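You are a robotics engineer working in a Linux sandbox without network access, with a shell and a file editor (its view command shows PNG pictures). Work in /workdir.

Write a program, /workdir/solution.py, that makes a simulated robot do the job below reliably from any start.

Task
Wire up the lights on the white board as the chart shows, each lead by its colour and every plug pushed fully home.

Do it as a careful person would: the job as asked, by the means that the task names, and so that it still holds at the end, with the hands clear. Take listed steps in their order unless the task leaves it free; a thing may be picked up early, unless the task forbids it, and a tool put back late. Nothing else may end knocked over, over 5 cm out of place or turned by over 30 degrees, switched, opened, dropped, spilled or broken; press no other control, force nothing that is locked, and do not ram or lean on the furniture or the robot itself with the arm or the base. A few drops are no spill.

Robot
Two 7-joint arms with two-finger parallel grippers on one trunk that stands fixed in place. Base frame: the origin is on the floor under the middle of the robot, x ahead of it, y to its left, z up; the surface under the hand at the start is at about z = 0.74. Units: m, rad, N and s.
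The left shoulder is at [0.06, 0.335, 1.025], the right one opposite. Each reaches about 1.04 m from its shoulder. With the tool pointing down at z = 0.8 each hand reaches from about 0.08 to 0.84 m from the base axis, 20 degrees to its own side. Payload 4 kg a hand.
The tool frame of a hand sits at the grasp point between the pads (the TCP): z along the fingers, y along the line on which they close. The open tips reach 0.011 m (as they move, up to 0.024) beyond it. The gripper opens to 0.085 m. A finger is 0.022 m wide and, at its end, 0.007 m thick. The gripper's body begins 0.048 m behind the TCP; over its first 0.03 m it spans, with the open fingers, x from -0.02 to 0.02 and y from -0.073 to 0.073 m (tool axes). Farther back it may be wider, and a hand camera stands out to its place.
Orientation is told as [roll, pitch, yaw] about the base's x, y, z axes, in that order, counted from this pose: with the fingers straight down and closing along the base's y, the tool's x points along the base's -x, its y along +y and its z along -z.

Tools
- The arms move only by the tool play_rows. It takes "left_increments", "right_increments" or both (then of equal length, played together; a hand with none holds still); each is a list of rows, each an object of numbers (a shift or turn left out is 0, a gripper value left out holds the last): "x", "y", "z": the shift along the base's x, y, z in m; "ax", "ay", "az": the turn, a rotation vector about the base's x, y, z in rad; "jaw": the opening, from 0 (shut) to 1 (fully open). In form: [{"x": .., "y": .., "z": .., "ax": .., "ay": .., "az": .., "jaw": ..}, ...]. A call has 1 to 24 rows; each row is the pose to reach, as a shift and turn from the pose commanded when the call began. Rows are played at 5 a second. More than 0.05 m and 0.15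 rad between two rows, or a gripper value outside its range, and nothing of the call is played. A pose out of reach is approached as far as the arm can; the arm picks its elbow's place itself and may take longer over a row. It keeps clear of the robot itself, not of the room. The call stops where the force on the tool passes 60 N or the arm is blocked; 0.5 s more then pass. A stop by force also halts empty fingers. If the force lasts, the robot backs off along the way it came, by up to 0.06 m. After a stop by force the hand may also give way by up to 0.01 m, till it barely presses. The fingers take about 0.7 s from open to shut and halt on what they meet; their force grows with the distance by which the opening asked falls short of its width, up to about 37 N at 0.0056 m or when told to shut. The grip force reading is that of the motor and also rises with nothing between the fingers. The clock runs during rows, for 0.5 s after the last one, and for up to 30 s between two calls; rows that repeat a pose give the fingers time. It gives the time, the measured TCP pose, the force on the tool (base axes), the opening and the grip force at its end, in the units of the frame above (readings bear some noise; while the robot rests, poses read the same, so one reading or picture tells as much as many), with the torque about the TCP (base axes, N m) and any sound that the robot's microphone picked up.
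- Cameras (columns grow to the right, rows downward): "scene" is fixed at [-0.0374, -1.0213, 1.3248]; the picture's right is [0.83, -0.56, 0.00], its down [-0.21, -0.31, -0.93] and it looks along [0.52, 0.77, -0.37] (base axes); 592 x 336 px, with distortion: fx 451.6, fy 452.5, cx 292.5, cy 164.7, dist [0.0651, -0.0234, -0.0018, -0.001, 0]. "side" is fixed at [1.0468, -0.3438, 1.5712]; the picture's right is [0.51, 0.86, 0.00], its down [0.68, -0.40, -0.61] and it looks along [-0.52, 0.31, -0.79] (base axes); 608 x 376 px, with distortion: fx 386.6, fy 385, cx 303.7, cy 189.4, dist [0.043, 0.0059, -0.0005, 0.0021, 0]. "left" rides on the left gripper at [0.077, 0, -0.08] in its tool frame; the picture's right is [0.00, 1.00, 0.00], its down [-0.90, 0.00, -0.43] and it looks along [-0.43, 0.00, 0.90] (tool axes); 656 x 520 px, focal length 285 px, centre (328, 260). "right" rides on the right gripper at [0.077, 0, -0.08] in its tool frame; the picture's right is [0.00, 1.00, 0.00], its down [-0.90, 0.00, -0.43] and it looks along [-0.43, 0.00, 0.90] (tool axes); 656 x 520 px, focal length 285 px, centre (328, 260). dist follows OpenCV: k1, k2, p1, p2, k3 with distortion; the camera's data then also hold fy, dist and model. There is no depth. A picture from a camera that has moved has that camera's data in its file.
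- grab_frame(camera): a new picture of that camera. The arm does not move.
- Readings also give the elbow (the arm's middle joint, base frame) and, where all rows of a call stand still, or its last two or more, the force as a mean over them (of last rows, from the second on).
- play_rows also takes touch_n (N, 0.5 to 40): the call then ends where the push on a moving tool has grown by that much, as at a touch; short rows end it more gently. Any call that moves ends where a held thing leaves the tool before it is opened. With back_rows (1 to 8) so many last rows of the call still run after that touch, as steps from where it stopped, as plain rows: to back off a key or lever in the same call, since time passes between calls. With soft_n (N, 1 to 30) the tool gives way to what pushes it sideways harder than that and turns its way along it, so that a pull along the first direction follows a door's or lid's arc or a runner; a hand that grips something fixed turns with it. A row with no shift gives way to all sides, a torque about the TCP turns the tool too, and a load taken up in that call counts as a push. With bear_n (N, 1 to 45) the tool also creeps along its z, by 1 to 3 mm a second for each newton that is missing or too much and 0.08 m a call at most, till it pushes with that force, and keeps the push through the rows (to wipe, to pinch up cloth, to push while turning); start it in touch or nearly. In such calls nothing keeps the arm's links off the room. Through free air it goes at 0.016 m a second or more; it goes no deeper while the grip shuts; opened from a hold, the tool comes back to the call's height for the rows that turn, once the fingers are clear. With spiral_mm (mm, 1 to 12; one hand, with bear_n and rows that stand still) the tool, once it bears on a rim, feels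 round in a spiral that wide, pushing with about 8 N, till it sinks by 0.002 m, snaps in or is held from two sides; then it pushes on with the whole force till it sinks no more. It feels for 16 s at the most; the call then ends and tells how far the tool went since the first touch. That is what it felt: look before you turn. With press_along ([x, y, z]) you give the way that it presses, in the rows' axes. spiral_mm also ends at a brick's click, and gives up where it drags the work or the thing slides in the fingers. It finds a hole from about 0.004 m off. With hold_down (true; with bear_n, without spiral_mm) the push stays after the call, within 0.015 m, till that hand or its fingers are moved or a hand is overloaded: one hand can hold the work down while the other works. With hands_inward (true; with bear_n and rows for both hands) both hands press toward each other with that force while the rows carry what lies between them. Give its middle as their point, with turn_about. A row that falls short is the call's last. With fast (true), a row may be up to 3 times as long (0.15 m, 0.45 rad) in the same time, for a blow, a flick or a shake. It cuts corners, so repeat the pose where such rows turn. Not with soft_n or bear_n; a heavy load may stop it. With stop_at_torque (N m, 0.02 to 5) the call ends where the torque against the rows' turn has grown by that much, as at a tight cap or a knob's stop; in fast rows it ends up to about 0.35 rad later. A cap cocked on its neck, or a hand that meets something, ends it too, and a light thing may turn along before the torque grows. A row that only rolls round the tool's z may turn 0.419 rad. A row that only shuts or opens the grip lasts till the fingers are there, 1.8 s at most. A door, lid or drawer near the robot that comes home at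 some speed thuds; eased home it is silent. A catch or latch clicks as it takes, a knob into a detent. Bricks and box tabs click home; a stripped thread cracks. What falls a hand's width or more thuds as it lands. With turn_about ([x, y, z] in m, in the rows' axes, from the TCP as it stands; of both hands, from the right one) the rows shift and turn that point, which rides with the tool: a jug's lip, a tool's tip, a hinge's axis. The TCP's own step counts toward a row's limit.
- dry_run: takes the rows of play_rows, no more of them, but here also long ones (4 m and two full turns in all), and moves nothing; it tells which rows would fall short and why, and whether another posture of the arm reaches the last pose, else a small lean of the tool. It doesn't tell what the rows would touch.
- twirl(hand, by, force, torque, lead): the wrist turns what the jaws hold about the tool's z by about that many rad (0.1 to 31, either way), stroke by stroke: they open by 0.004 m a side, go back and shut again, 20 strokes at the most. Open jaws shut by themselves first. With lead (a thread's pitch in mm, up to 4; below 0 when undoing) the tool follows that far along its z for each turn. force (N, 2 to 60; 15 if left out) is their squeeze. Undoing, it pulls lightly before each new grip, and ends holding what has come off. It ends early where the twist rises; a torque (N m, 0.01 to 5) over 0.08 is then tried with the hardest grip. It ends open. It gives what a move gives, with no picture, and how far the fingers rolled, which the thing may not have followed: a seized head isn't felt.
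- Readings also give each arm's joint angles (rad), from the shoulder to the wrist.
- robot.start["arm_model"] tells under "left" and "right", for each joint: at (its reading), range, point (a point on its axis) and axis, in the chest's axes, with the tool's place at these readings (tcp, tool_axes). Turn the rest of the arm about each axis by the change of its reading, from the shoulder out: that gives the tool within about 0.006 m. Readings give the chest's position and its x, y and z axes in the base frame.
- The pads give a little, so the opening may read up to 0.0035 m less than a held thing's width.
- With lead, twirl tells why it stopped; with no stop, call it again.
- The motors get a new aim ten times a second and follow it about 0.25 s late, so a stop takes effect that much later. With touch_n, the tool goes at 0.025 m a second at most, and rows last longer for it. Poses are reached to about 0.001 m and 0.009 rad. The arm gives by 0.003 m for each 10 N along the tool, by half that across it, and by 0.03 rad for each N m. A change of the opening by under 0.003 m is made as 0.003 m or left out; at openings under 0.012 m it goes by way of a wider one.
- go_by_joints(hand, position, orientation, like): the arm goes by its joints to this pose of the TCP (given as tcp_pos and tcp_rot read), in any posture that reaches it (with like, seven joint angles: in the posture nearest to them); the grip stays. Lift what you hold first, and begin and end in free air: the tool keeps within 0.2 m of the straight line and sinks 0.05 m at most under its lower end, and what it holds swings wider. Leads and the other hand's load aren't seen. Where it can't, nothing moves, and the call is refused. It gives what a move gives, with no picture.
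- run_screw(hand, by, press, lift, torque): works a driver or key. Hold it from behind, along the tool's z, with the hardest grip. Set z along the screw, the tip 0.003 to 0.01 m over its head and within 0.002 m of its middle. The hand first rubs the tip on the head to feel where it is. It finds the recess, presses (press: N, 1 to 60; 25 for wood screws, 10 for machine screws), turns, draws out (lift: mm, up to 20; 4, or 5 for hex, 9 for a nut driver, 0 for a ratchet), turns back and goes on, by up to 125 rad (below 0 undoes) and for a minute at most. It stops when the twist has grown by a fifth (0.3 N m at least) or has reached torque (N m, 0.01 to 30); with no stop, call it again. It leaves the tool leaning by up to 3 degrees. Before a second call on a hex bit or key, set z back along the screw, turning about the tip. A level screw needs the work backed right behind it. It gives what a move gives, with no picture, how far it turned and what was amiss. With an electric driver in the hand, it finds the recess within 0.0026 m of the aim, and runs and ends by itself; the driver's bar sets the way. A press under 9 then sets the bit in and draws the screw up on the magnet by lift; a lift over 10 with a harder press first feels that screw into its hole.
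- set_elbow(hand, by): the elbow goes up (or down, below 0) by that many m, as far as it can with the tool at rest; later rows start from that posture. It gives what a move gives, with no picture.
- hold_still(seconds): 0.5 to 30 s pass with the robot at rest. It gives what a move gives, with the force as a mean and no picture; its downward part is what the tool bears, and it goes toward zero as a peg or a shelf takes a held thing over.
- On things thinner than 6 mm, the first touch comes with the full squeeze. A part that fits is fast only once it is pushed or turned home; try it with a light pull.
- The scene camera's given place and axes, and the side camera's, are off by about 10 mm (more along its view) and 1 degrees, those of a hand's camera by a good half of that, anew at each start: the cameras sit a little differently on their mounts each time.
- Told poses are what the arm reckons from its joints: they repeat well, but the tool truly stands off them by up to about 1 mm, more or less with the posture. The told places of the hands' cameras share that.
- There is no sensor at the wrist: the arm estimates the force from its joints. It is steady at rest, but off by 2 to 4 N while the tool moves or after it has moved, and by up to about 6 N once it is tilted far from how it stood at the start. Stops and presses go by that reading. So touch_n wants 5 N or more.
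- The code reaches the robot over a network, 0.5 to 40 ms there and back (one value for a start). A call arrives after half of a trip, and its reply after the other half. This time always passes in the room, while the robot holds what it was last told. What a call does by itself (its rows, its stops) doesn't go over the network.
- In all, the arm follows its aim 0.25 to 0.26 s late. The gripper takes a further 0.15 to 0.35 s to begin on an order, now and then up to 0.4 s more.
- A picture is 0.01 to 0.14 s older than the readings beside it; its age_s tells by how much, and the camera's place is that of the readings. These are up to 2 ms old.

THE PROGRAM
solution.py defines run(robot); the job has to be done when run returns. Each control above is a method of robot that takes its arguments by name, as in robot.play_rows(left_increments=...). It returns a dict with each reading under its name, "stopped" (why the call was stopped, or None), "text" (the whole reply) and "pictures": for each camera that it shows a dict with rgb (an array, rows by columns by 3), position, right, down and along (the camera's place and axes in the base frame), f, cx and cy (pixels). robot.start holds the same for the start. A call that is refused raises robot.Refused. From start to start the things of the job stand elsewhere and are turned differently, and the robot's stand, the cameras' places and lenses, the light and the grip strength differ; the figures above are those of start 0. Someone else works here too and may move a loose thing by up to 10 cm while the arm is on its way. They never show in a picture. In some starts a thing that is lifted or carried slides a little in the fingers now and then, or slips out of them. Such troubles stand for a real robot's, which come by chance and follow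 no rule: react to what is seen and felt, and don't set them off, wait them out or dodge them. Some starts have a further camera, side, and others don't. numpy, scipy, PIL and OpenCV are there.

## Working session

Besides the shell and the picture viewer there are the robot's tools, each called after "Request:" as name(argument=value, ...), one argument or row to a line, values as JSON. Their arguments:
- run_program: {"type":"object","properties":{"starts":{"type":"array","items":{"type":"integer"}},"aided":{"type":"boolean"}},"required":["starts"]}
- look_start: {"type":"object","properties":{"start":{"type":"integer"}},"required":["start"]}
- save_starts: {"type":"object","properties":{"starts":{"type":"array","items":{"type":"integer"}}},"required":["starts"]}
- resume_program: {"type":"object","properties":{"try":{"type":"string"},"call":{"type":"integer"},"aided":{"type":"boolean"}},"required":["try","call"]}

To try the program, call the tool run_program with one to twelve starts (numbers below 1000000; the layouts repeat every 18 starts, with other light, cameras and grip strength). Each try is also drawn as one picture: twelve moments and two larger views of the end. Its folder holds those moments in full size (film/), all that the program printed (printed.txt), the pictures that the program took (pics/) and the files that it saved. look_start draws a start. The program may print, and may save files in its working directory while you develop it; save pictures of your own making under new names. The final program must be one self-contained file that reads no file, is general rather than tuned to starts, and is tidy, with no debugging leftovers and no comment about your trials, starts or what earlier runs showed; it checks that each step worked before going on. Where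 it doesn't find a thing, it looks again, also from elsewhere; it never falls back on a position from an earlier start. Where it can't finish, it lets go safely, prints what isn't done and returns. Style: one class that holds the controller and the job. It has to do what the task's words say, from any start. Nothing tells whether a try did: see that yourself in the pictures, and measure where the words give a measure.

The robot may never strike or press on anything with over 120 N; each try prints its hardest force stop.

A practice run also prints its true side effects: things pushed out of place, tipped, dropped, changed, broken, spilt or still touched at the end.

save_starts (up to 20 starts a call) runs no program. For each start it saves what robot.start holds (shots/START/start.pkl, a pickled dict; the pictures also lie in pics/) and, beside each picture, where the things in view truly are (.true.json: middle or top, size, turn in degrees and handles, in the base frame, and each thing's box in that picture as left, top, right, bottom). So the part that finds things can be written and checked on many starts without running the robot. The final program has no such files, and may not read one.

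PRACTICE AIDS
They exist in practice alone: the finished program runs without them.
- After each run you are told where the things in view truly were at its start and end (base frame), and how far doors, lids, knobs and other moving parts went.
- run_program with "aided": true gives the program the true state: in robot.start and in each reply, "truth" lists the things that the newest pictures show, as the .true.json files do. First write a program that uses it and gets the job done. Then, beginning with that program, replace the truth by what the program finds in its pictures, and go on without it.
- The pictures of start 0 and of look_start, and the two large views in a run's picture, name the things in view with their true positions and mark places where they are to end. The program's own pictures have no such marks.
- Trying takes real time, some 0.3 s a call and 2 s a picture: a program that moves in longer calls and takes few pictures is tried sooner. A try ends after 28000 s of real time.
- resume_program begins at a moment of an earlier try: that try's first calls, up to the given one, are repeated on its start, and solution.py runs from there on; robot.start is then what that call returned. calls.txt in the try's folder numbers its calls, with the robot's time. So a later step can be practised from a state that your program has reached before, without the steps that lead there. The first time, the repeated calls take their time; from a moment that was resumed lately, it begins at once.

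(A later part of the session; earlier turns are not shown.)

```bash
                row = one + np.outer(lefts - lefts[i], along)
                gaps = np.linalg.norm(row[:, None] - dots, axis=2)
                nearest, hit = gaps.argmin(axis=1), gaps.min(axis=1) < 0.004
                score = clear[nearest][hit].sum()
                if hit.sum() >= 5 and score > best:
                    best = score
                    found = (np.r_[one - lefts[i] * along, np.arctan2(-along[0], along[1])],
                             {name: pixels[k] for name, k, ok in zip(names, nearest, hit) if ok})
        return found

    def find_hole(self, view, name, reach):
        """The pixel of a socket's hole, searched on its face within reach of where it should be."""
        cell = 0.00025
        ahead, left, up = self.level_axes(self.board[view.hand][2]).T
        middle = self.socket(view.hand, name)
        sight = middle - self.camera(view)[0]
        if sight @ ahead < 0.35 * np.linalg.norm(sight):
            return None
        offsets = np.arange(-round(reach / cell) - 20, round(reach / cell) + 21) * cell
        pixels = self.project(view, middle + offsets[None, :, None] * left + offsets[:, None, None] * up)
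        radius = np.hypot(*np.mgrid[-20:21, -20:21]) * cell
        light = (radius > 0.003) & (radius < 0.004) if name == "OUT" else radius > 0.003
        pattern = cv2.GaussianBlur(light.astype(np.float32), (0, 0), 1.6)
        fit = cv2.matchTemplate(self.sample(view.rgb.mean(axis=2), pixels), pattern, cv2.TM_CCOEFF_NORMED)
        row, column = np.unravel_index(fit.argmax(), fit.shape)
        if (fit[row, column] < 0.8 or min(row, column) == 0 or max(row, column) == len(fit) - 1
                or self.margin(view, pixels[row:row + 41, column:column + 41]).min() < 1):
            return None
        weight = np.maximum(fit - fit[row, column] + 0.05, 0)
        return (pixels[20:-20, 20:-20] * weight[..., None]).sum(axis=(0, 1)) / weight.sum()

    def adjust(self, hand, sightings):
        """Fit the camera's mounting error and the board's pose to the holes seen. Gives the misfit."""
        def misfit(values):
            mount, board, drifts = values[:6], values[6:9], values[9:].reshape(-1, 3)
            errors = [mount[:3] / 0.005, mount[3:] / 0.01, drifts.ravel() / 0.0004]
            for (view, holes, spread), drift in zip(sightings, drifts):
                points = [self.socket(hand, name, board) + drift for name in holes]
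                errors.append((self.project(view, points, mount) - list(holes.values())).ravel() / spread)
            return np.concatenate(errors)

        guess = np.r_[self.mount[hand], self.board[hand], np.zeros(3 * len(sightings))]
        fit = least_squares(misfit, guess, x_scale=0.001, loss="soft_l1", f_scale=2.0)
        self.mount[hand], self.board[hand] = fit.x[:6], fit.x[6:9]
        return np.sqrt(np.mean(fit.fun ** 2))

    def find_board(self, hand):
        """Find the board, then look at its holes from near by to calibrate the hand's camera."""
        side = SIDE[hand]
        for x, y in ((0.52, 0.12), (0.46, 0.12), (0.6, 0.12), (0.52, 0.0), (0.52, 0.25), (0.4, 0.05)):
            self.mount[hand] = np.zeros(6)
            self.move({hand: self.aim([x, side * y, TABLE_Z + 0.19], 0.0, -0.45)})
            view = self.look(hand)
            found = self.match_board(view)
            if not found:
                continue
            self.board[hand], holes = found
            sightings = [(view, holes, 0.7)]
            error = self.adjust(hand, sightings)
            for back, left, height, yaw, pitch, reach in (
                    (0.03, 0.03, 0.13, 0.0, -0.45, 0.012), (0.0, 0.0, 0.095, 0.0, -0.6, 0.01),
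                    (0.0, 0.12, 0.09, 0.0, -0.15, 0.008), (0.045, 0.04, 0.095, 0.6, -0.2, 0.015),
                    (0.085, 0.08, 0.095, 1.5, 0.0, 0.008), (0.0, 0.22, 0.095, 0.0, -0.3, 0.005)):
                place = self.at_board(hand, back, side * left + 0.02, TABLE_Z + height)
                self.move({hand: self.aim(place, self.board[hand][2] + side * yaw, pitch)})
                view = self.look(hand)
                holes = {name: self.find_hole(view, name, reach) for name in SOCKETS}
                holes = {name: pixel for name, pixel in holes.items() if pixel is not None}
                if holes:
                    sightings.append((view, holes, 0.2))
                    error = self.adjust(hand, sightings)
            self.rise([hand])
            self.robot.note("cal", hand, self.board[hand], self.mount[hand], len(sightings), sum(len(s[1]) for s in sightings), round(error, 2))
            if len(sightings) >= 6 and sum(len(holes) for _, holes, _ in sightings) >= 20 and error < 2:
                return
        raise RuntimeError("the board's sockets were not found")

    # ------------------------------------------------------------------- leads

    def look_at_leads(self, hand):
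        """A view with each pixel's share of each lead's colour, judged against the table's wood."""
        view = self.look(hand)
        light = np.log(cv2.GaussianBlur(view.rgb, (0, 0), 0.7) + 8)
        grid = np.stack(np.meshgrid(np.arange(4, light.shape[1], 6), np.arange(4, light.shape[0], 6)), axis=-1)
        back, left = self.from_board(hand, self.on_level(view, grid, TABLE_Z))
        wood = grid[(self.margin(view, grid) > 0) & (back > 0.015) & (back < TABLE_BACKS[1])
                    & (left > TABLE_ENDS[0]) & (left < TABLE_ENDS[1])]
        wood = wood if len(wood) > 50 else grid.reshape(-1, 2)
        light -= np.median(light[wood[:, 1], wood[:, 0]], axis=0)
        reddish, bluish = light[..., 0] - light[..., 1], light[..., 2] - light[..., 1]
        cold, dark = bluish - reddish, -light.mean(axis=2)

        def ramp(value, low, high):
            return np.clip((value - low) / (high - low), 0, 1)

        share = {"red": ramp(reddish, 0.17, 0.6), "blue": ramp(cold, 0.5, 0.85)}
        share["yellow"] = ramp(-bluish, 0.2, 0.7) * (1 - share["red"])
        share["black"] = (np.minimum(ramp(dark + 2 * cold, 0.55, 1.0), ramp(dark, 0.2, 0.42))
                          * (1 - cv2.dilate(share["blue"], np.ones((5, 5)))) * (1 - share["red"]))
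        view.leads = np.dstack([share[colour] for colour in COLOURS])
        return view

    @staticmethod
    def level_axes(heading):
        """The axes ahead, to the left and up of a thing with this heading, as columns."""
        return Rotation.from_euler("z", heading).as_matrix()

    @staticmethod
    def level_grid(middle, cell, half):
        offsets = np.arange(-half, half + 1) * cell
        return middle + np.dstack([*np.meshgrid(offsets, offsets), np.zeros((len(offsets),) * 2)])

    @staticmethod
    def plug_parts():
        """Points whose hulls are a plug's rounded body, its sleeve and the start of its cord."""
        corners = np.array([(x, y, z) for x in (-1, 1) for y in (-1, 1) for z in (-1, 1)])
        body = np.vstack([corners * ([FRONT, HALF, HALF] - np.array(cut))
                          for cut in ((0, 0.0015, 0.0015), (0.0015, 0, 0.0015), (0.0015, 0.0015, 0), [0.0007] * 3)])
        angles = np.arange(12) * np.pi / 6

        def ring(x, radius):
            return np.column_stack([np.full(12, x), radius * np.cos(angles), radius * np.sin(angles)])

        return (body, np.vstack([ring(-FRONT, 0.0042), ring(-SLEEVE, 0.003)]),
                np.vstack([ring(-SLEEVE, 0.003), ring(-SLEEVE - 0.01, 0.006)]))

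    def outlines(self, view, place, heading, cell, half):
        """The parts of a plug as the view shows them, drawn on the plug's level round its place."""
        drawn = []
        for part in self.plug_parts():
            points = self.on_level(view, self.project(view, place + part @ self.level_axes(heading).T), place[2])
            hull = cv2.convexHull(np.round(((points - place)[:, :2] / cell + half) * 16).astype(np.int32))
            drawn.append(cv2.fillConvexPoly(np.zeros((2 * half + 1,) * 2, np.uint8), hull, 1, shift=4))
        return drawn

    def match_plug(self, view, colour, place, headings, reach, cell, upto=np.inf):
        """The plug outline that fits best within reach of a place; only its part behind upto counts."""
        half = round(0.032 / cell)
        grid = self.level_grid(place, cell, half + round(reach / cell))
        shares = self.sample(view.leads, self.project(view, grid))
        own = shares[..., COLOURS.index(colour)]
        own = np.minimum(own + 0.45 * (shares.sum(axis=2) - own), 1)
        border = cv2.getStructuringElement(cv2.MORPH_ELLIPSE, (2 * round(0.003 / cell) + 1,) * 2)
        best = None
        for heading in headings:
            body, sleeve, cord = self.outlines(view, place, heading, cell, half)
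            counts = self.level_grid(np.zeros(3), cell, half) @ self.level_axes(heading)[:, 0] < upto
            inside = (body | sleeve) & counts
            around = cv2.dilate(body | sleeve, border) & (1 - (body | sleeve | cord)) & counts
            pattern = (inside / inside.sum() - around / around.sum()).astype(np.float32)
            _, score, _, (column, row) = cv2.minMaxLoc(cv2.matchTemplate(own, pattern, cv2.TM_CCORR))
            if best is None or score > best.score:
                best = SimpleNamespace(colour=colour, score=score, place=grid[row + half, column + half].copy(),
                                       heading=self.wrap(heading))
        return best

    def find_plug(self, view, colour, place, reach):
        """The plug of this colour that lies within reach of a place, whatever its heading."""
        plug = self.match_plug(view, colour, place, np.arange(24) * np.pi / 12, reach, 0.001)
        turns = np.radians(np.arange(-10, 11, 2))
        return max((self.match_plug(view, colour, plug.place, plug.heading + flip + turns, 0.004, 0.0004)
                    for flip in (0, np.pi)), key=lambda found: found.score)

    def map_table(self, views):
        """The colours on the table in millimetre cells, and which view sees each cell best."""
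        backs, lefts = np.arange(*TABLE_BACKS, 0.001), np.arange(*TABLE_ENDS, 0.001)
        size = (len(lefts), len(backs))
        table = SimpleNamespace(backs=backs, lefts=lefts, leads=np.zeros(size[::-1] + (len(COLOURS),), np.float32),
                                source=np.zeros(size[::-1], np.uint8))
        best = np.zeros(size[::-1], np.float32)
        best[np.ix_(backs < 0.005, (lefts > BOARD_ENDS[0]) & (lefts < BOARD_ENDS[1]))] = np.inf
        cells = [(column, row) for column in (0, size[0] - 1) for row in (0, size[1] - 1)]
        for index, view in enumerate(views):
            corners = [self.at_board(view.hand, backs[row], lefts[column], TABLE_Z + 0.003) for column, row in cells]
            warp = cv2.getPerspectiveTransform(np.float32(self.project(view, corners)), np.float32(cells))
            pixels = np.mgrid[:view.rgb.shape[1], :view.rgb.shape[0]].T.astype(np.float32)
            flat = (pixels - view.centre.astype(np.float32)) / view.f
            steep = -(flat @ view.axes[2, :2] + view.axes[2, 2]) / np.sqrt((flat ** 2).sum(axis=2) + 1)
            worth = cv2.warpPerspective(np.float32(steep * np.clip(self.margin(view, pixels) / 45, 0, 1)), warp, size)
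            better = worth > best
            best[better], table.source[better] = worth[better], index
            table.leads[better] = cv2.warpPerspective(view.leads, warp, size)[better]
        return table

    def find_leads(self, views):
        """Each lead's loose plugs from left to right, and into how many pieces the others cut its cord."""
        table, leads = self.map_table(views), {}
        for index, colour in enumerate(COLOURS):
            share = table.leads[..., index]
            thick = cv2.GaussianBlur(share, (0, 0), 4)
            peaks = np.argwhere((thick > 0.55) & (thick >= cv2.dilate(thick, np.ones((21, 21)))))
            found = [self.find_plug(views[table.source[i, j]], colour,
                                    self.at_board("left", table.backs[i], table.lefts[j], LYING_Z), 0.01)
                     for i, j in peaks[np.argsort(-thick[tuple(peaks.T)])][:6]]
            plugs = []
            for plug in sorted(found, key=lambda p: -p.score):
                tip = plug.place + PIN * self.level_axes(plug.heading)[:, 0]
                if (plug.score > 0.5 and self.off_board("left", tip) > 0
                        and all(np.linalg.norm(plug.place - other.place) > 0.012 for other in plugs)):
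                    plugs.append(plug)
            plugs = plugs[:len(set(CHART[colour]) - set(self.seated))]
            stats = cv2.connectedComponentsWithStats(cv2.dilate((share > 0.4).astype(np.uint8), np.ones((2, 2))))[2]
            if plugs:
                leads[colour] = SimpleNamespace(
                    colour=colour, plugs=sorted(plugs, key=lambda p: -p.place[1]),
                    pieces=int((stats[1:, cv2.CC_STAT_AREA] > 120).sum()),
                    back=min(self.from_board("left", plug.place)[0] for plug in plugs))
        return leads

    def survey(self):
        """Look the table over from four places, and from others as long as a loose plug is missing."""
        for left, height, backs in ((0.23, 0.24, (0.1, 0.28)), (0.33, 0.2, (0.05, 0.22)), (0.15, 0.3, (0.12, 0.24))):
            views = []
            for back in backs:
                self.move({hand: self.aim(self.at_board(hand, back, side * left + 0.02, TABLE_Z + height), 0.0, -0.05)
                           for hand, side in SIDE.items()})
                views += [self.look_at_leads(hand) for hand in SIDE]
            leads = self.find_leads(views)
            self.robot.note("SURVEY", {c: (l.pieces, [round(p.score, 2) for p in l.plugs]) for c, l in leads.items()}, self.parked, list(self.seated))
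            if sum(len(lead.plugs) for lead in leads.values()) + len(self.seated) == len(SOCKETS):
                break
        return leads

    def is_bare(self, view, plug):
        """Whether the strips beside a plug, where the fingers come down, are free of cords."""
        along, across = np.meshgrid(np.arange(-0.015, 0.01, 0.001), np.arange(0.0095, 0.019, 0.001))
        strips = np.concatenate([np.dstack([along, sign * across, np.full_like(along, -0.003)]) for sign in (1, -1)])
        shares = self.sample(view.leads, self.project(view, plug.place + strips @ self.level_axes(plug.heading).T))
        return (shares.max(axis=2) > 0.7).sum() < 12

    # ---------------------------------------------------------------- handling

    def holds_plug(self, hand):
        return -0.0015 < self.reading[hand + "_width"] - 2 * HALF < 0.0022

    def held_place(self, hand):
        pose = self.pose(hand)
        return pose[:3] + self.turn(pose).apply(self.grip[hand].offset)

    def holding(self, hand, place, yaw, roll):
        """The hand's pose that brings its plug level to this place."""
        pose = self.aim(place, yaw, self.grip[hand].pitch, roll)
        pose[:3] -= self.turn(pose).apply(self.grip[hand].offset)
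        return pose

    def over(self, hand, plug):
        """The pose from which the hand's camera has a near view of a lying plug."""
        yaw = self.yaw_for(hand, plug.heading)
        place = np.r_[plug.place[:2], CARRY_Z] + 0.02 * self.level_axes(yaw)[:, 0]
        return self.drawn_back(self.aim(place, yaw, *self.lean(hand, place, yaw)), 0.03)

    def close_on(self, hand, plug, pitch, behind=0.003, deep=True):
        """Lower the fingers beside a plug and shut them; a shallow grip passes over flat cords."""
        yaw = self.yaw_for(hand, plug.heading)
        pitch, roll = self.lean(hand, plug.place, yaw, pitch, shy=True)
        tips = max(0.0015 + 0.011 * np.sin(abs(pitch)) + 0.015 * np.sin(abs(roll)), 0.0 if deep else 0.005)
        pose = self.aim(plug.place - behind * self.level_axes(plug.heading)[:, 0], yaw, pitch, roll)
        pose = self.drawn_back(pose, TIPS + (tips - HALF) / (np.cos(pitch) * np.cos(roll)))
        if not all(self.move({hand: self.drawn_back(pose, height)}, width=OPENING) for height in (0.04, 0.018)):
            return False
        self.move({hand: pose}, step=0.0025, touch_n=8)
        if np.linalg.norm(self.pose(hand)[:3] - pose[:3]) > 0.005:
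            return False
        self.set_jaws([hand], 0.0)
        pose = self.pose(hand)
        self.grip[hand] = SimpleNamespace(pitch=pitch, offset=self.turn(pose).inv().apply(plug.place - pose[:3]) * [1, 0, 1])
        self.robot.note("grip", hand, plug.colour, self.grip[hand].offset, round(pitch, 2), round(roll, 2), deep, self.reading[hand + "_width"])
        return self.holds_plug(hand)

    def release(self, hands):
        """Open the fingers a little, draw them straight back and rise."""
        self.set_jaws(hands, OPENING)
        for hand in hands:
            self.grip.pop(hand, None)
        self.move({hand: self.drawn_back(self.pose(hand), 0.025) for hand in hands})
        self.rise(hands)

    def take(self, hand, plug, pitch):
        """Look at the plug that the hand stands over, and grip it. Tells whether it is held."""
        for attempt in range(3):
            view = self.look_at_leads(hand)
            seen = self.find_plug(view, plug.colour, plug.place, 0.025)
            self.robot.note("near", hand, seen.colour, round(seen.score, 2), seen.place, round(seen.heading, 2), seen.place - plug.place)
            if seen.score < 0.5 or self.off_board(hand, seen.place) < 0.012:
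                return False
            if np.linalg.norm(seen.place - plug.place) < 0.012 and abs(self.wrap(seen.heading - plug.heading)) < 0.5:
                deep = self.is_bare(view, seen) != (attempt == 1)
                if self.close_on(hand, seen, pitch, 0.008 if attempt == 2 else 0.003, deep):
                    return True
                self.release([hand])
            plug = seen
            self.move({hand: self.over(hand, plug)})
        return False

    def pick(self, plugs, pitches):
        """Grip each hand's plug and lift them together. Tells whether all were gripped."""
        self.move({hand: self.over(hand, plug) for hand, plug in plugs.items()}, width=OPENING)
        if not all(self.take(hand, plug, pitches[hand]) for hand, plug in plugs.items()):
            if self.grip:
                self.release(list(self.grip))
            return False
        self.carry(lambda hand: self.pose(hand) + [0, 0, CARRY_Z - self.held_place(hand)[2], 0, 0, 0], 0.02)
        return True

    def carry(self, goal, step=0.03, hands=SIDE):
        """Take each hand that holds a plug to its goal. One whose plug slips out stands back."""
        while moving := [hand for hand in hands if hand in self.grip]:
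            arrived = self.move({hand: goal(hand) for hand in moving}, step)
            lost = [hand for hand in self.grip if not self.holds_plug(hand)]
            for hand in lost:
                self.robot.note("LOST", hand, self.reading[hand + "_width"], self.reading["stopped"])
                self.release([hand])
                self.stand_back(hand)
            if arrived or not lost:
                return

    def lay(self, places, headings):
        """Put the held plugs down, each at its place and with its heading."""
        def goal(hand):
            roll = self.lean(hand, places[hand], headings[hand], self.grip[hand].pitch)[1]
            return self.holding(hand, np.r_[places[hand][:2], z], headings[hand], roll)

        for z, step in ((CARRY_Z, 0.03), (LYING_Z + 0.012, 0.02), (LYING_Z + 0.001, 0.004)):
            self.carry(goal, step, places)
        if hands := [hand for hand in places if hand in self.grip]:
            self.release(hands)

    def put_down(self, hand):
        """Put a held plug down near by; before the board, between the cords that come out of it."""
        back, left = self.from_board(hand, self.held_place(hand))
        if back < 0.04:
            self.carry(lambda _: self.pose(hand) - np.r_[0.03 * self.level_axes(self.board[hand][2])[:, 0], 0, 0, 0],
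                       0.01, [hand])
        if back < 0.12:
            back, left = 0.07, min(BETWEEN_SOCKETS, key=lambda gap: abs(gap - left))
        self.carry(lambda _: self.pose(hand) + [0, 0, CARRY_Z - self.held_place(hand)[2], 0, 0, 0], 0.02, [hand])
        self.lay({hand: self.at_board(hand, back, left, LYING_Z)}, {hand: self.yaw[hand]})

    # ---------------------------------------------------------------- plugging

    def socket_pitch(self, hand, name):
        """The pitch at which a hand has to hold a plug to reach this socket."""
        return self.lean(hand, self.socket(hand, name), self.board[hand][2])[0]

    def before(self, hand, name, back, z, left=None):
        """The hand's pose that holds its plug's middle so far before a socket, pointing at the board."""
        yaw = self.board[hand][2]
        roll = self.lean(hand, self.socket(hand, name), yaw, self.grip[hand].pitch)[1]
        return self.holding(hand, self.at_board(hand, back, SOCKETS[name] if left is None else left, z), yaw, roll)

    def gap(self, hand):
        """How far the held plug's body stands off the sockets' faces."""
        return self.from_board(hand, self.held_place(hand))[0] - FRONT

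    def push_home(self, hand):
        """Push the held plug on in steps, then take the push off. Tells whether it went home."""
        ahead = self.level_axes(self.board[hand][2])[:, 0]
        start, idle = self.gap(hand), np.array(self.reading[hand + "_contact_force"])
        pushed, snapped = 0.0, False
        for way in (start,) + (0.004,) * 6:
            reply = self.shift(hand, ahead * way, max(round(way / 0.003), 2))
            pushed += way
            force = (idle - reply[hand + "_contact_force"]) @ ahead
            snapped |= "snap" in reply.get("heard", "")
            self.robot.note("push", hand, round(self.gap(hand), 4), round(force, 1), reply.get("heard", ""), reply["stopped"] or "")
            on_rim = self.gap(hand) > 0.0075
            if reply["stopped"] or not self.holds_plug(hand) or force > (18 if snapped or on_rim else 32):
                break
        gap = self.gap(hand)
        self.shift(hand, -ahead * max(pushed - (start - gap) - 0.001, 0.0), 2)
        return snapped or gap < 0.002

    def plug_at(self, hand, name):
        """Look down at a socket: the plug in it with the gap that it leaves, or None."""
        yaw = self.board[hand][2]
        place = self.at_board(hand, 0.01, SOCKETS[name], CARRY_Z + 0.015)
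        self.move({hand: self.drawn_back(self.aim(place, yaw, *self.lean(hand, place, yaw)), TIPS)})
        # On the black driver only the rear of a black plug stands out.
        plug = self.match_plug(self.look_at_leads(hand), COLOUR_OF[name],
                               self.at_board(hand, FRONT + 0.003, SOCKETS[name], SOCKET_Z),
                               yaw + np.radians([-4, 0, 4]), 0.01, 0.0004, -0.002 if name == "OUT" else np.inf)
        back, left = self.from_board(hand, plug.place)
        plug.gap = back - FRONT
        plug.place, plug.heading = self.at_board(hand, back, SOCKETS[name], SOCKET_Z), yaw
        self.robot.note("seat", name, round(plug.score, 2), round(plug.gap, 4), round(left - SOCKETS[name], 4))
        return plug if plug.score > 0.5 and abs(left - SOCKETS[name]) < 0.004 and plug.gap < 0.011 else None

    def check_socket(self, hand, name):
        """Note whether a socket holds its plug, and push that again if it stands out."""
        plug = self.plug_at(hand, name)
        for _ in range(2):
            if plug and plug.gap > 0.003:
                if self.close_on(hand, plug, self.socket_pitch(hand, name), 0.005):
                    self.push_home(hand)
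                self.release([hand])
                plug = self.plug_at(hand, name)
        self.seated.pop(name, None)
        if plug:
            self.seated[name] = plug.gap

    def check_board(self):
        """Look at every socket, each with the hand that serves it."""
        for index, hand in enumerate(SIDE):
            self.stand_back(list(SIDE)[1 - index])
            for name in sorted((names[index] for names in CHART.values()), key=SOCKETS.get):
                self.check_socket(hand, name)
            self.stand_back(hand)

    def plug_in(self, hand, name):
        """Push the held plug into a socket and let go; put it down for a new grip if it will not go in."""
        for back, z in ((0.05, CARRY_Z), (0.036, SOCKET_Z + 0.004), (PIN + 0.005, SOCKET_Z)):
            self.carry(lambda _: self.before(hand, name, back, z), 0.02, [hand])
            if hand not in self.grip:
                return
            if np.linalg.norm(self.held_place(hand) - self.at_board(hand, back, SOCKETS[name], z)) > 0.004:
                self.robot.note("SHORT", hand, name, self.held_place(hand) - self.at_board(hand, back, SOCKETS[name], z))
                return self.put_down(hand)
        if not self.push_home(hand):
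            return self.put_down(hand)
        self.release([hand])
        self.check_socket(hand, name)

    # --------------------------------------------------------------------- job

    def park(self, lead):
        """Lay a lead out straight near the robot, beyond the reach of the others' loops."""
        if self.pick(dict(zip(SIDE, lead.plugs)), dict.fromkeys(SIDE, 0.0)):
            x, y = self.board["left"][:2]
            back = min(TABLE_BACKS[1] - 0.06, x - 0.295) - 0.035 * (len(self.parked) % len(CHART))
            self.lay({hand: self.at_board(hand, back, side * SPAN / 2 - y, LYING_Z) for hand, side in SIDE.items()},
                     {hand: side * 1.3 for hand, side in SIDE.items()})
            self.parked.append(lead.colour)

    def wire(self, plugs, names):
        """Take each hand's plug to its socket; the hand that reaches farther across plugs in first."""
        if not self.pick(plugs, {hand: self.socket_pitch(hand, names[hand]) for hand in plugs}):
            return
        order = sorted(plugs, key=lambda hand: SIDE[hand] * (SOCKETS[names[hand]] - 0.02))
        lefts = {hand: SOCKETS[names[hand]] for hand in order}
        for hand in order[1:]:
            lefts[hand] = lefts[order[0]] + SIDE[hand] * max(abs(lefts[hand] - lefts[order[0]]), 0.25)
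        self.carry(lambda hand: self.before(hand, names[hand], 0.07, CARRY_Z, lefts[hand]))
        for hand in order:
            self.plug_in(hand, names[hand])
            self.stand_back(hand)

    def wire_one_end(self, lead):
        """Plug in one end of a lead, with the hand that reaches the plug and its socket best."""
        def cost(choice):
            hand, plug, name = choice
            yaw = self.yaw_for(hand, plug.heading)
            return (20 * self.strain(hand, plug.place, yaw, *self.lean(hand, plug.place, yaw))
                    + 3 * self.strain(hand, self.socket(hand, name), 0.0)
                    + abs(self.wrap(yaw - plug.heading)) + 0.05 * abs(yaw))

        free = [name for name in CHART[lead.colour] if name not in self.seated]
        if len(free) > len(lead.plugs) and np.sin(lead.plugs[0].heading) < 0:
            free.reverse()
        hand, plug, name = min(((hand, *end) for hand in SIDE for end in zip(lead.plugs, free)), key=cost)
        self.stand_back(next(other for other in SIDE if other != hand))
        self.wire({hand: plug}, {hand: name})

    def is_spread(self, lead):
        """Whether a lead lies with its plugs far apart and pointing outward, ready for both hands."""
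        return (np.ptp([plug.place[1] for plug in lead.plugs]) > 0.28
                and all(-0.2 < side * plug.heading < 2.8 for side, plug in zip(SIDE.values(), lead.plugs)))

    def is_handy(self, lead):
        """Whether the hands can grip a lead's plugs squarely where they lie, pitched as the sockets need."""
        return all(abs(self.lean(hand, plug.place, plug.heading, self.socket_pitch(hand, name), shy=True)[1]) < 0.12
                   for hand, plug, name in zip(SIDE, lead.plugs, CHART[lead.colour]))

    def next_step(self, leads):
        """Clear the leads away from the board, the top one first; then wire them, the nearest first."""
        near = [lead for lead in leads.values()
                if lead.back < LOOP and self.is_spread(lead) and self.parked.count(lead.colour) < 2]
        if near and not self.seated:
            lead = min(near, key=lambda each: (each.pieces, -each.back))
            if len(near) > 1 or not self.is_handy(lead):
                return self.park(lead)
        lead = min(leads.values(), key=lambda each: (len(each.plugs), each.back > LOOP, each.pieces > 1, each.back))
        if self.is_spread(lead):
            self.wire(dict(zip(SIDE, lead.plugs)), dict(zip(SIDE, CHART[lead.colour])))
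        else:
            self.wire_one_end(lead)

    def get_ready(self):
        """Bring each arm into the posture whose wrist can turn outward, and calibrate its camera."""
        for hand, side in SIDE.items():
            pose = self.aim([0.45, side * 0.33, TABLE_Z + 0.27], side * 0.6)
            try:
                self.keep(self.robot.go_by_joints(hand=hand, position=pose[:3].tolist(),
                                                  orientation=pose[3:].tolist(), like=POSTURE))
            except self.robot.Refused:
                self.move({hand: pose})
            self.yaw[hand] = self.wrap(self.yaw[hand])
        for hand in SIDE:
            self.find_board(hand)
            self.stand_back(hand)

    def wire_all(self):
        self.get_ready()
        idle = 0
        for _ in range(24):
            leads = self.survey()
            if leads:
                self.next_step(leads)
            if not leads or len(self.seated) == len(SOCKETS):
                self.check_board()
                idle += not leads
            if len(self.seated) == len(SOCKETS) or idle == 2:
                return

    def let_go(self):
        """Put down whatever is held and take both hands clear."""
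        for hand in list(self.grip):
            if hand in self.grip:
                self.put_down(hand)
        for hand in SIDE:
            self.stand_back(hand)

    def work(self):
        for stage in (self.wire_all, self.let_go):
            try:
                stage()
            except (RuntimeError, self.robot.Refused) as trouble:
                print("Stopped:", trouble)
        undone = [f"the {COLOUR_OF[name]} plug in {name}" for name in SOCKETS if self.seated.get(name, 1) > 0.003]
        print("Not home: " + ", ".join(undone) + "." if undone else "All plugs are home.")


def run(robot):
    Wiring(robot).work()
E
cat > devtail.py <<'E'

import pickle as _pickle, time as _time, traceback as _tb
class Rec:
    def __init__(s, robot):
        s.r = robot; s.start = robot.start; s.Refused = robot.Refused; s.log = []; s.nf = open('notes.txt', 'w')
    def __getattr__(s, name):
        def f(**k):
            try:
                o = getattr(s.r, name)(**k)
            except s.Refused as e:
                s.log.append((name, k, {'refused': str(e)})); raise
            q = dict(o)
            if o.get('pictures'):
                q['pictures'] = {c: dict(p, rgb=cv2.imencode('.jpg' if False else '.png', p['rgb'])[1].tobytes()) for c, p in o['pictures'].items()}
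            if name != 'grab_frame': q.pop('truth', None)
            s.log.append((name, k, q)); return o
        return f
    def note(s, *a):
        s.nf.write('[%d] ' % len(s.log) + ' '.join(str(x) for x in a) + '\n'); s.nf.flush()
    def dump(s):
        _pickle.dump((s.start, s.log), open('rec.pkl', 'wb'))
def run(robot):
    np.set_printoptions(precision=4, suppress=True, linewidth=200)
    r = Rec(robot)
    try:
        trial(r)
    except Exception:
        print(_tb.format_exc()[-600:])
    finally:
        r.dump()
E
cat > t_all.py <<'E'

def trial(r):
    Wiring(r).work()
E
cat > ev.py <<'E'
# offline: re-evaluate perception on recorded runs with the current core
from an import *
import core,time,resource
from sv import view_at
def setup(d):
    r=Replay(d); r.quiet=True; w=core.Wiring(r)
    for h in core.SIDE:
        while r.all[r.i+1][0]!='hold_still' or abs(r.all[r.i][2][h+'_tcp_pos'][2]-0.93)>0.003 or abs(r.all[r.i][2][h+'_tcp_rot'][1]+0.45)>0.03: r.i+=1
        w.rise=lambda hs:None
        w.find_board(h)
    return r,w
if __name__=='__main__':
  for d in sorted(glob.glob('runs/%s'%sys.argv[1])):
    if '1003' in d: continue
    r,w=setup(d); S=[];N=[];Q=[];P=[]
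    for i,t in notes(d):
        f=t.split()
        if f[0]=='SURVEY':
            V=[view_at(r,w,j) for j in range(i-10,i) if r.all[j][0]=='grab_frame'][-4:]
            t0=time.time(); L=w.find_leads(V); dt=time.time()-t0
            S.append((sum(len(l.plugs) for l in L.values()),min([p.score for l in L.values() for p in l.plugs] or [1])))
            if len(S)==1: P={c[:3]:l.pieces for c,l in L.items()}
        if f[0]=='near' and f[2]=='black':
            pl=np.array([float(x) for x in re.findall(r'[-\d.]+',t[t.index('['):t.index(']')])])
            v=view_at(r,w,i-1); p=w.find_plug(v,'black',pl,0.025); N.append('%.2f%s'%(p.score,'' if w.is_bare(v,p) else '*'))
        if f[0]=='seat' and f[1] in('IN','OUT'):
            w.move=lambda *a,**k:0; view_at(r,w,i-1); r.i=i-2; p=w.plug_at(r.all[i-1][1]['camera'],f[1]); del w.move
            Q.append('%s %.2f %.1f'%(f[1],p.score,p.gap*1000) if p else f[1]+' NONE')
    print(d[5:],' '.join('%d:%.2f'%s for s in S),P,N,Q,'%.1fs'%dt,flush=True)
  print(resource.getrusage(resource.RUSAGE_SELF).ru_maxrss//1024)
E
python ev.py '01[01]_start*' | tr -d "'"
```

```text
010_start10 8:0.77 8:0.77 8:0.76 8:0.83 8:0.83 6:0.83 4:0.83 2:0.89 {bla: 2, blu: 1, red: 1, yel: 2} [0.89, 0.87, 0.89, 0.88] [IN 0.87 -0.2, OUT 0.84 -1.4] 0.8s
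010_start11 8:0.80 8:0.80 8:0.73 8:0.82 8:0.83 6:0.80 4:0.86 2:0.88 {bla: 3, blu: 1, red: 2, yel: 2} [0.83*, 0.85, 0.89, 0.89] [IN 0.84 -0.2, OUT 0.84 -0.6] 1.1s
010_start12 8:0.81 8:0.85 8:0.85 8:0.86 6:0.86 4:0.86 2:0.86 {bla: 1, blu: 2, red: 1, yel: 1} [0.91, 0.86, 0.90, 0.89] [IN 0.86 -0.2, OUT 0.81 -1.0] 1.1s
010_start13 8:0.71 8:0.71 8:0.82 8:0.83 6:0.84 4:0.87 2:0.88 {bla: 2, blu: 1, red: 1, yel: 1} [0.89, 0.90] [IN 0.88 0.2, OUT 0.85 -1.4] 0.9s
010_start14 8:0.82 8:0.81 8:0.82 8:0.82 8:0.83 6:0.86 4:0.85 2:0.88 {bla: 1, blu: 1, red: 1, yel: 1} [0.89, 0.88, 0.87, 0.90] [IN 0.84 -0.2, OUT 0.84 0.6] 0.7s
010_start15 8:0.81 8:0.80 8:0.81 8:0.82 8:0.83 6:0.82 4:0.84 2:0.89 {bla: 1, blu: 1, red: 1, yel: 1} [0.89, 0.88, 0.88, 0.89] [IN 0.85 0.2, OUT 0.81 -1.0] 0.8s
010_start16 8:0.80 8:0.80 8:0.79 8:0.83 8:0.83 6:0.83 4:0.85 2:0.85 {bla: 1, blu: 2, red: 1, yel: 1} [0.89, 0.88, 0.90, 0.89] [IN 0.84 -0.2, OUT 0.86 -1.0] 0.7s
010_start17 8:0.75 8:0.82 8:0.85 8:0.84 8:0.84 6:0.84 4:0.83 2:0.85 {bla: 2, blu: 2, red: 3, yel: 4} [0.86*, 0.89, 0.92, 0.90] [IN 0.82 -0.2, OUT 0.83 -1.4] 0.8s
010_start8 8:0.69 8:0.70 8:0.70 8:0.85 6:0.85 4:0.85 2:0.89 {bla: 1, blu: 1, red: 1, yel: 1} [0.70*, 0.88, 0.91, 0.89] [IN 0.77 1.0, OUT 0.88 -1.0] 0.8s
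010_start9 8:0.77 8:0.73 8:0.77 8:0.82 8:0.83 6:0.85 4:0.85 2:0.86 {bla: 1, blu: 2, red: 1, yel: 1} [0.75, 0.90, 0.89, 0.91] [IN 0.84 0.2, OUT 0.85 -1.0] 0.7s
011_start1001 8:0.80 8:0.81 8:0.76 8:0.83 8:0.83 6:0.84 4:0.87 2:0.89 {bla: 4, blu: 1, red: 2, yel: 2} [0.82*, 0.85, 0.86, 0.88] [IN 0.88 0.6, OUT 0.85 -0.6] 0.9s
011_start1002 8:0.80 8:0.83 8:0.84 8:0.84 6:0.84 4:0.84 2:0.83 {bla: 1, blu: 2, red: 1, yel: 1} [0.90, 0.83, 0.89, 0.88] [IN 0.78 -0.2, OUT 0.86 -1.4] 0.7s
011_start1004 8:0.81 8:0.80 8:0.81 8:0.81 8:0.84 6:0.85 4:0.85 2:0.88 {bla: 1, blu: 1, red: 1, yel: 1} [0.90, 0.87, 0.89, 0.90] [IN 0.85 -0.2, OUT 0.84 -1.0] 0.8s
011_start1005 8:0.83 8:0.83 8:0.83 8:0.84 8:0.84 6:0.84 4:0.86 2:0.89 {bla: 1, blu: 1, red: 1, yel: 1} [0.90, 0.88, 0.90, 0.91] [IN 0.86 -0.2, OUT 0.84 -1.0] 0.7s
011_start1006 8:0.83 8:0.83 8:0.84 8:0.83 8:0.84 6:0.84 4:0.85 2:0.85 {bla: 1, blu: 2, red: 1, yel: 1} [0.89, 0.90, 0.89, 0.90] [IN 0.82 0.2, OUT 0.86 -1.4] 0.7s
011_start1007 8:0.75 8:0.82 8:0.85 8:0.85 8:0.85 6:0.85 4:0.85 2:0.82 {bla: 2, blu: 2, red: 3, yel: 4} [0.88*, 0.88, 0.90, 0.89] [IN 0.83 -0.2, OUT 0.88 -1.4] 0.8s
011_start1008 8:0.75 8:0.77 8:0.75 8:0.78 8:0.82 6:0.83 4:0.87 2:0.89 {bla: 2, blu: 1, red: 1, yel: 2} [0.80, 0.73, 0.69, 0.74, 0.90, 0.89] [IN 0.82 -0.2, OUT 0.83 -1.0] 0.7s
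011_start1009 8:0.80 8:0.80 8:0.80 8:0.83 6:0.85 4:0.85 2:0.89 {bla: 2, blu: 1, red: 1, yel: 2} [0.89, 0.89] [IN 0.85 -0.2, OUT 0.82 -1.0] 0.8s
011_start1010 8:0.84 8:0.85 8:0.85 8:0.85 8:0.85 6:0.85 4:0.85 2:0.89 {bla: 1, blu: 1, red: 1, yel: 2} [0.91, 0.89, 0.90, 0.90] [IN 0.86 -0.2, OUT 0.87 -1.0] 0.7s
011_start1011 8:0.68 8:0.68 8:0.74 8:0.83 6:0.83 4:0.84 2:0.88 {bla: 1, blu: 1, red: 2, yel: 1} [0.74*, 0.89, 0.90, 0.90] [IN 0.86 -0.2, OUT 0.82 -0.2] 0.8s
011_start1012 8:0.73 8:0.73 8:0.83 8:0.82 8:0.83 6:0.82 4:0.85 2:0.87 {bla: 2, blu: 1, red: 1, yel: 1} [0.89, 0.90, 0.89, 0.89] [IN 0.84 -0.2, OUT 0.85 -1.4] 0.6s
327
```

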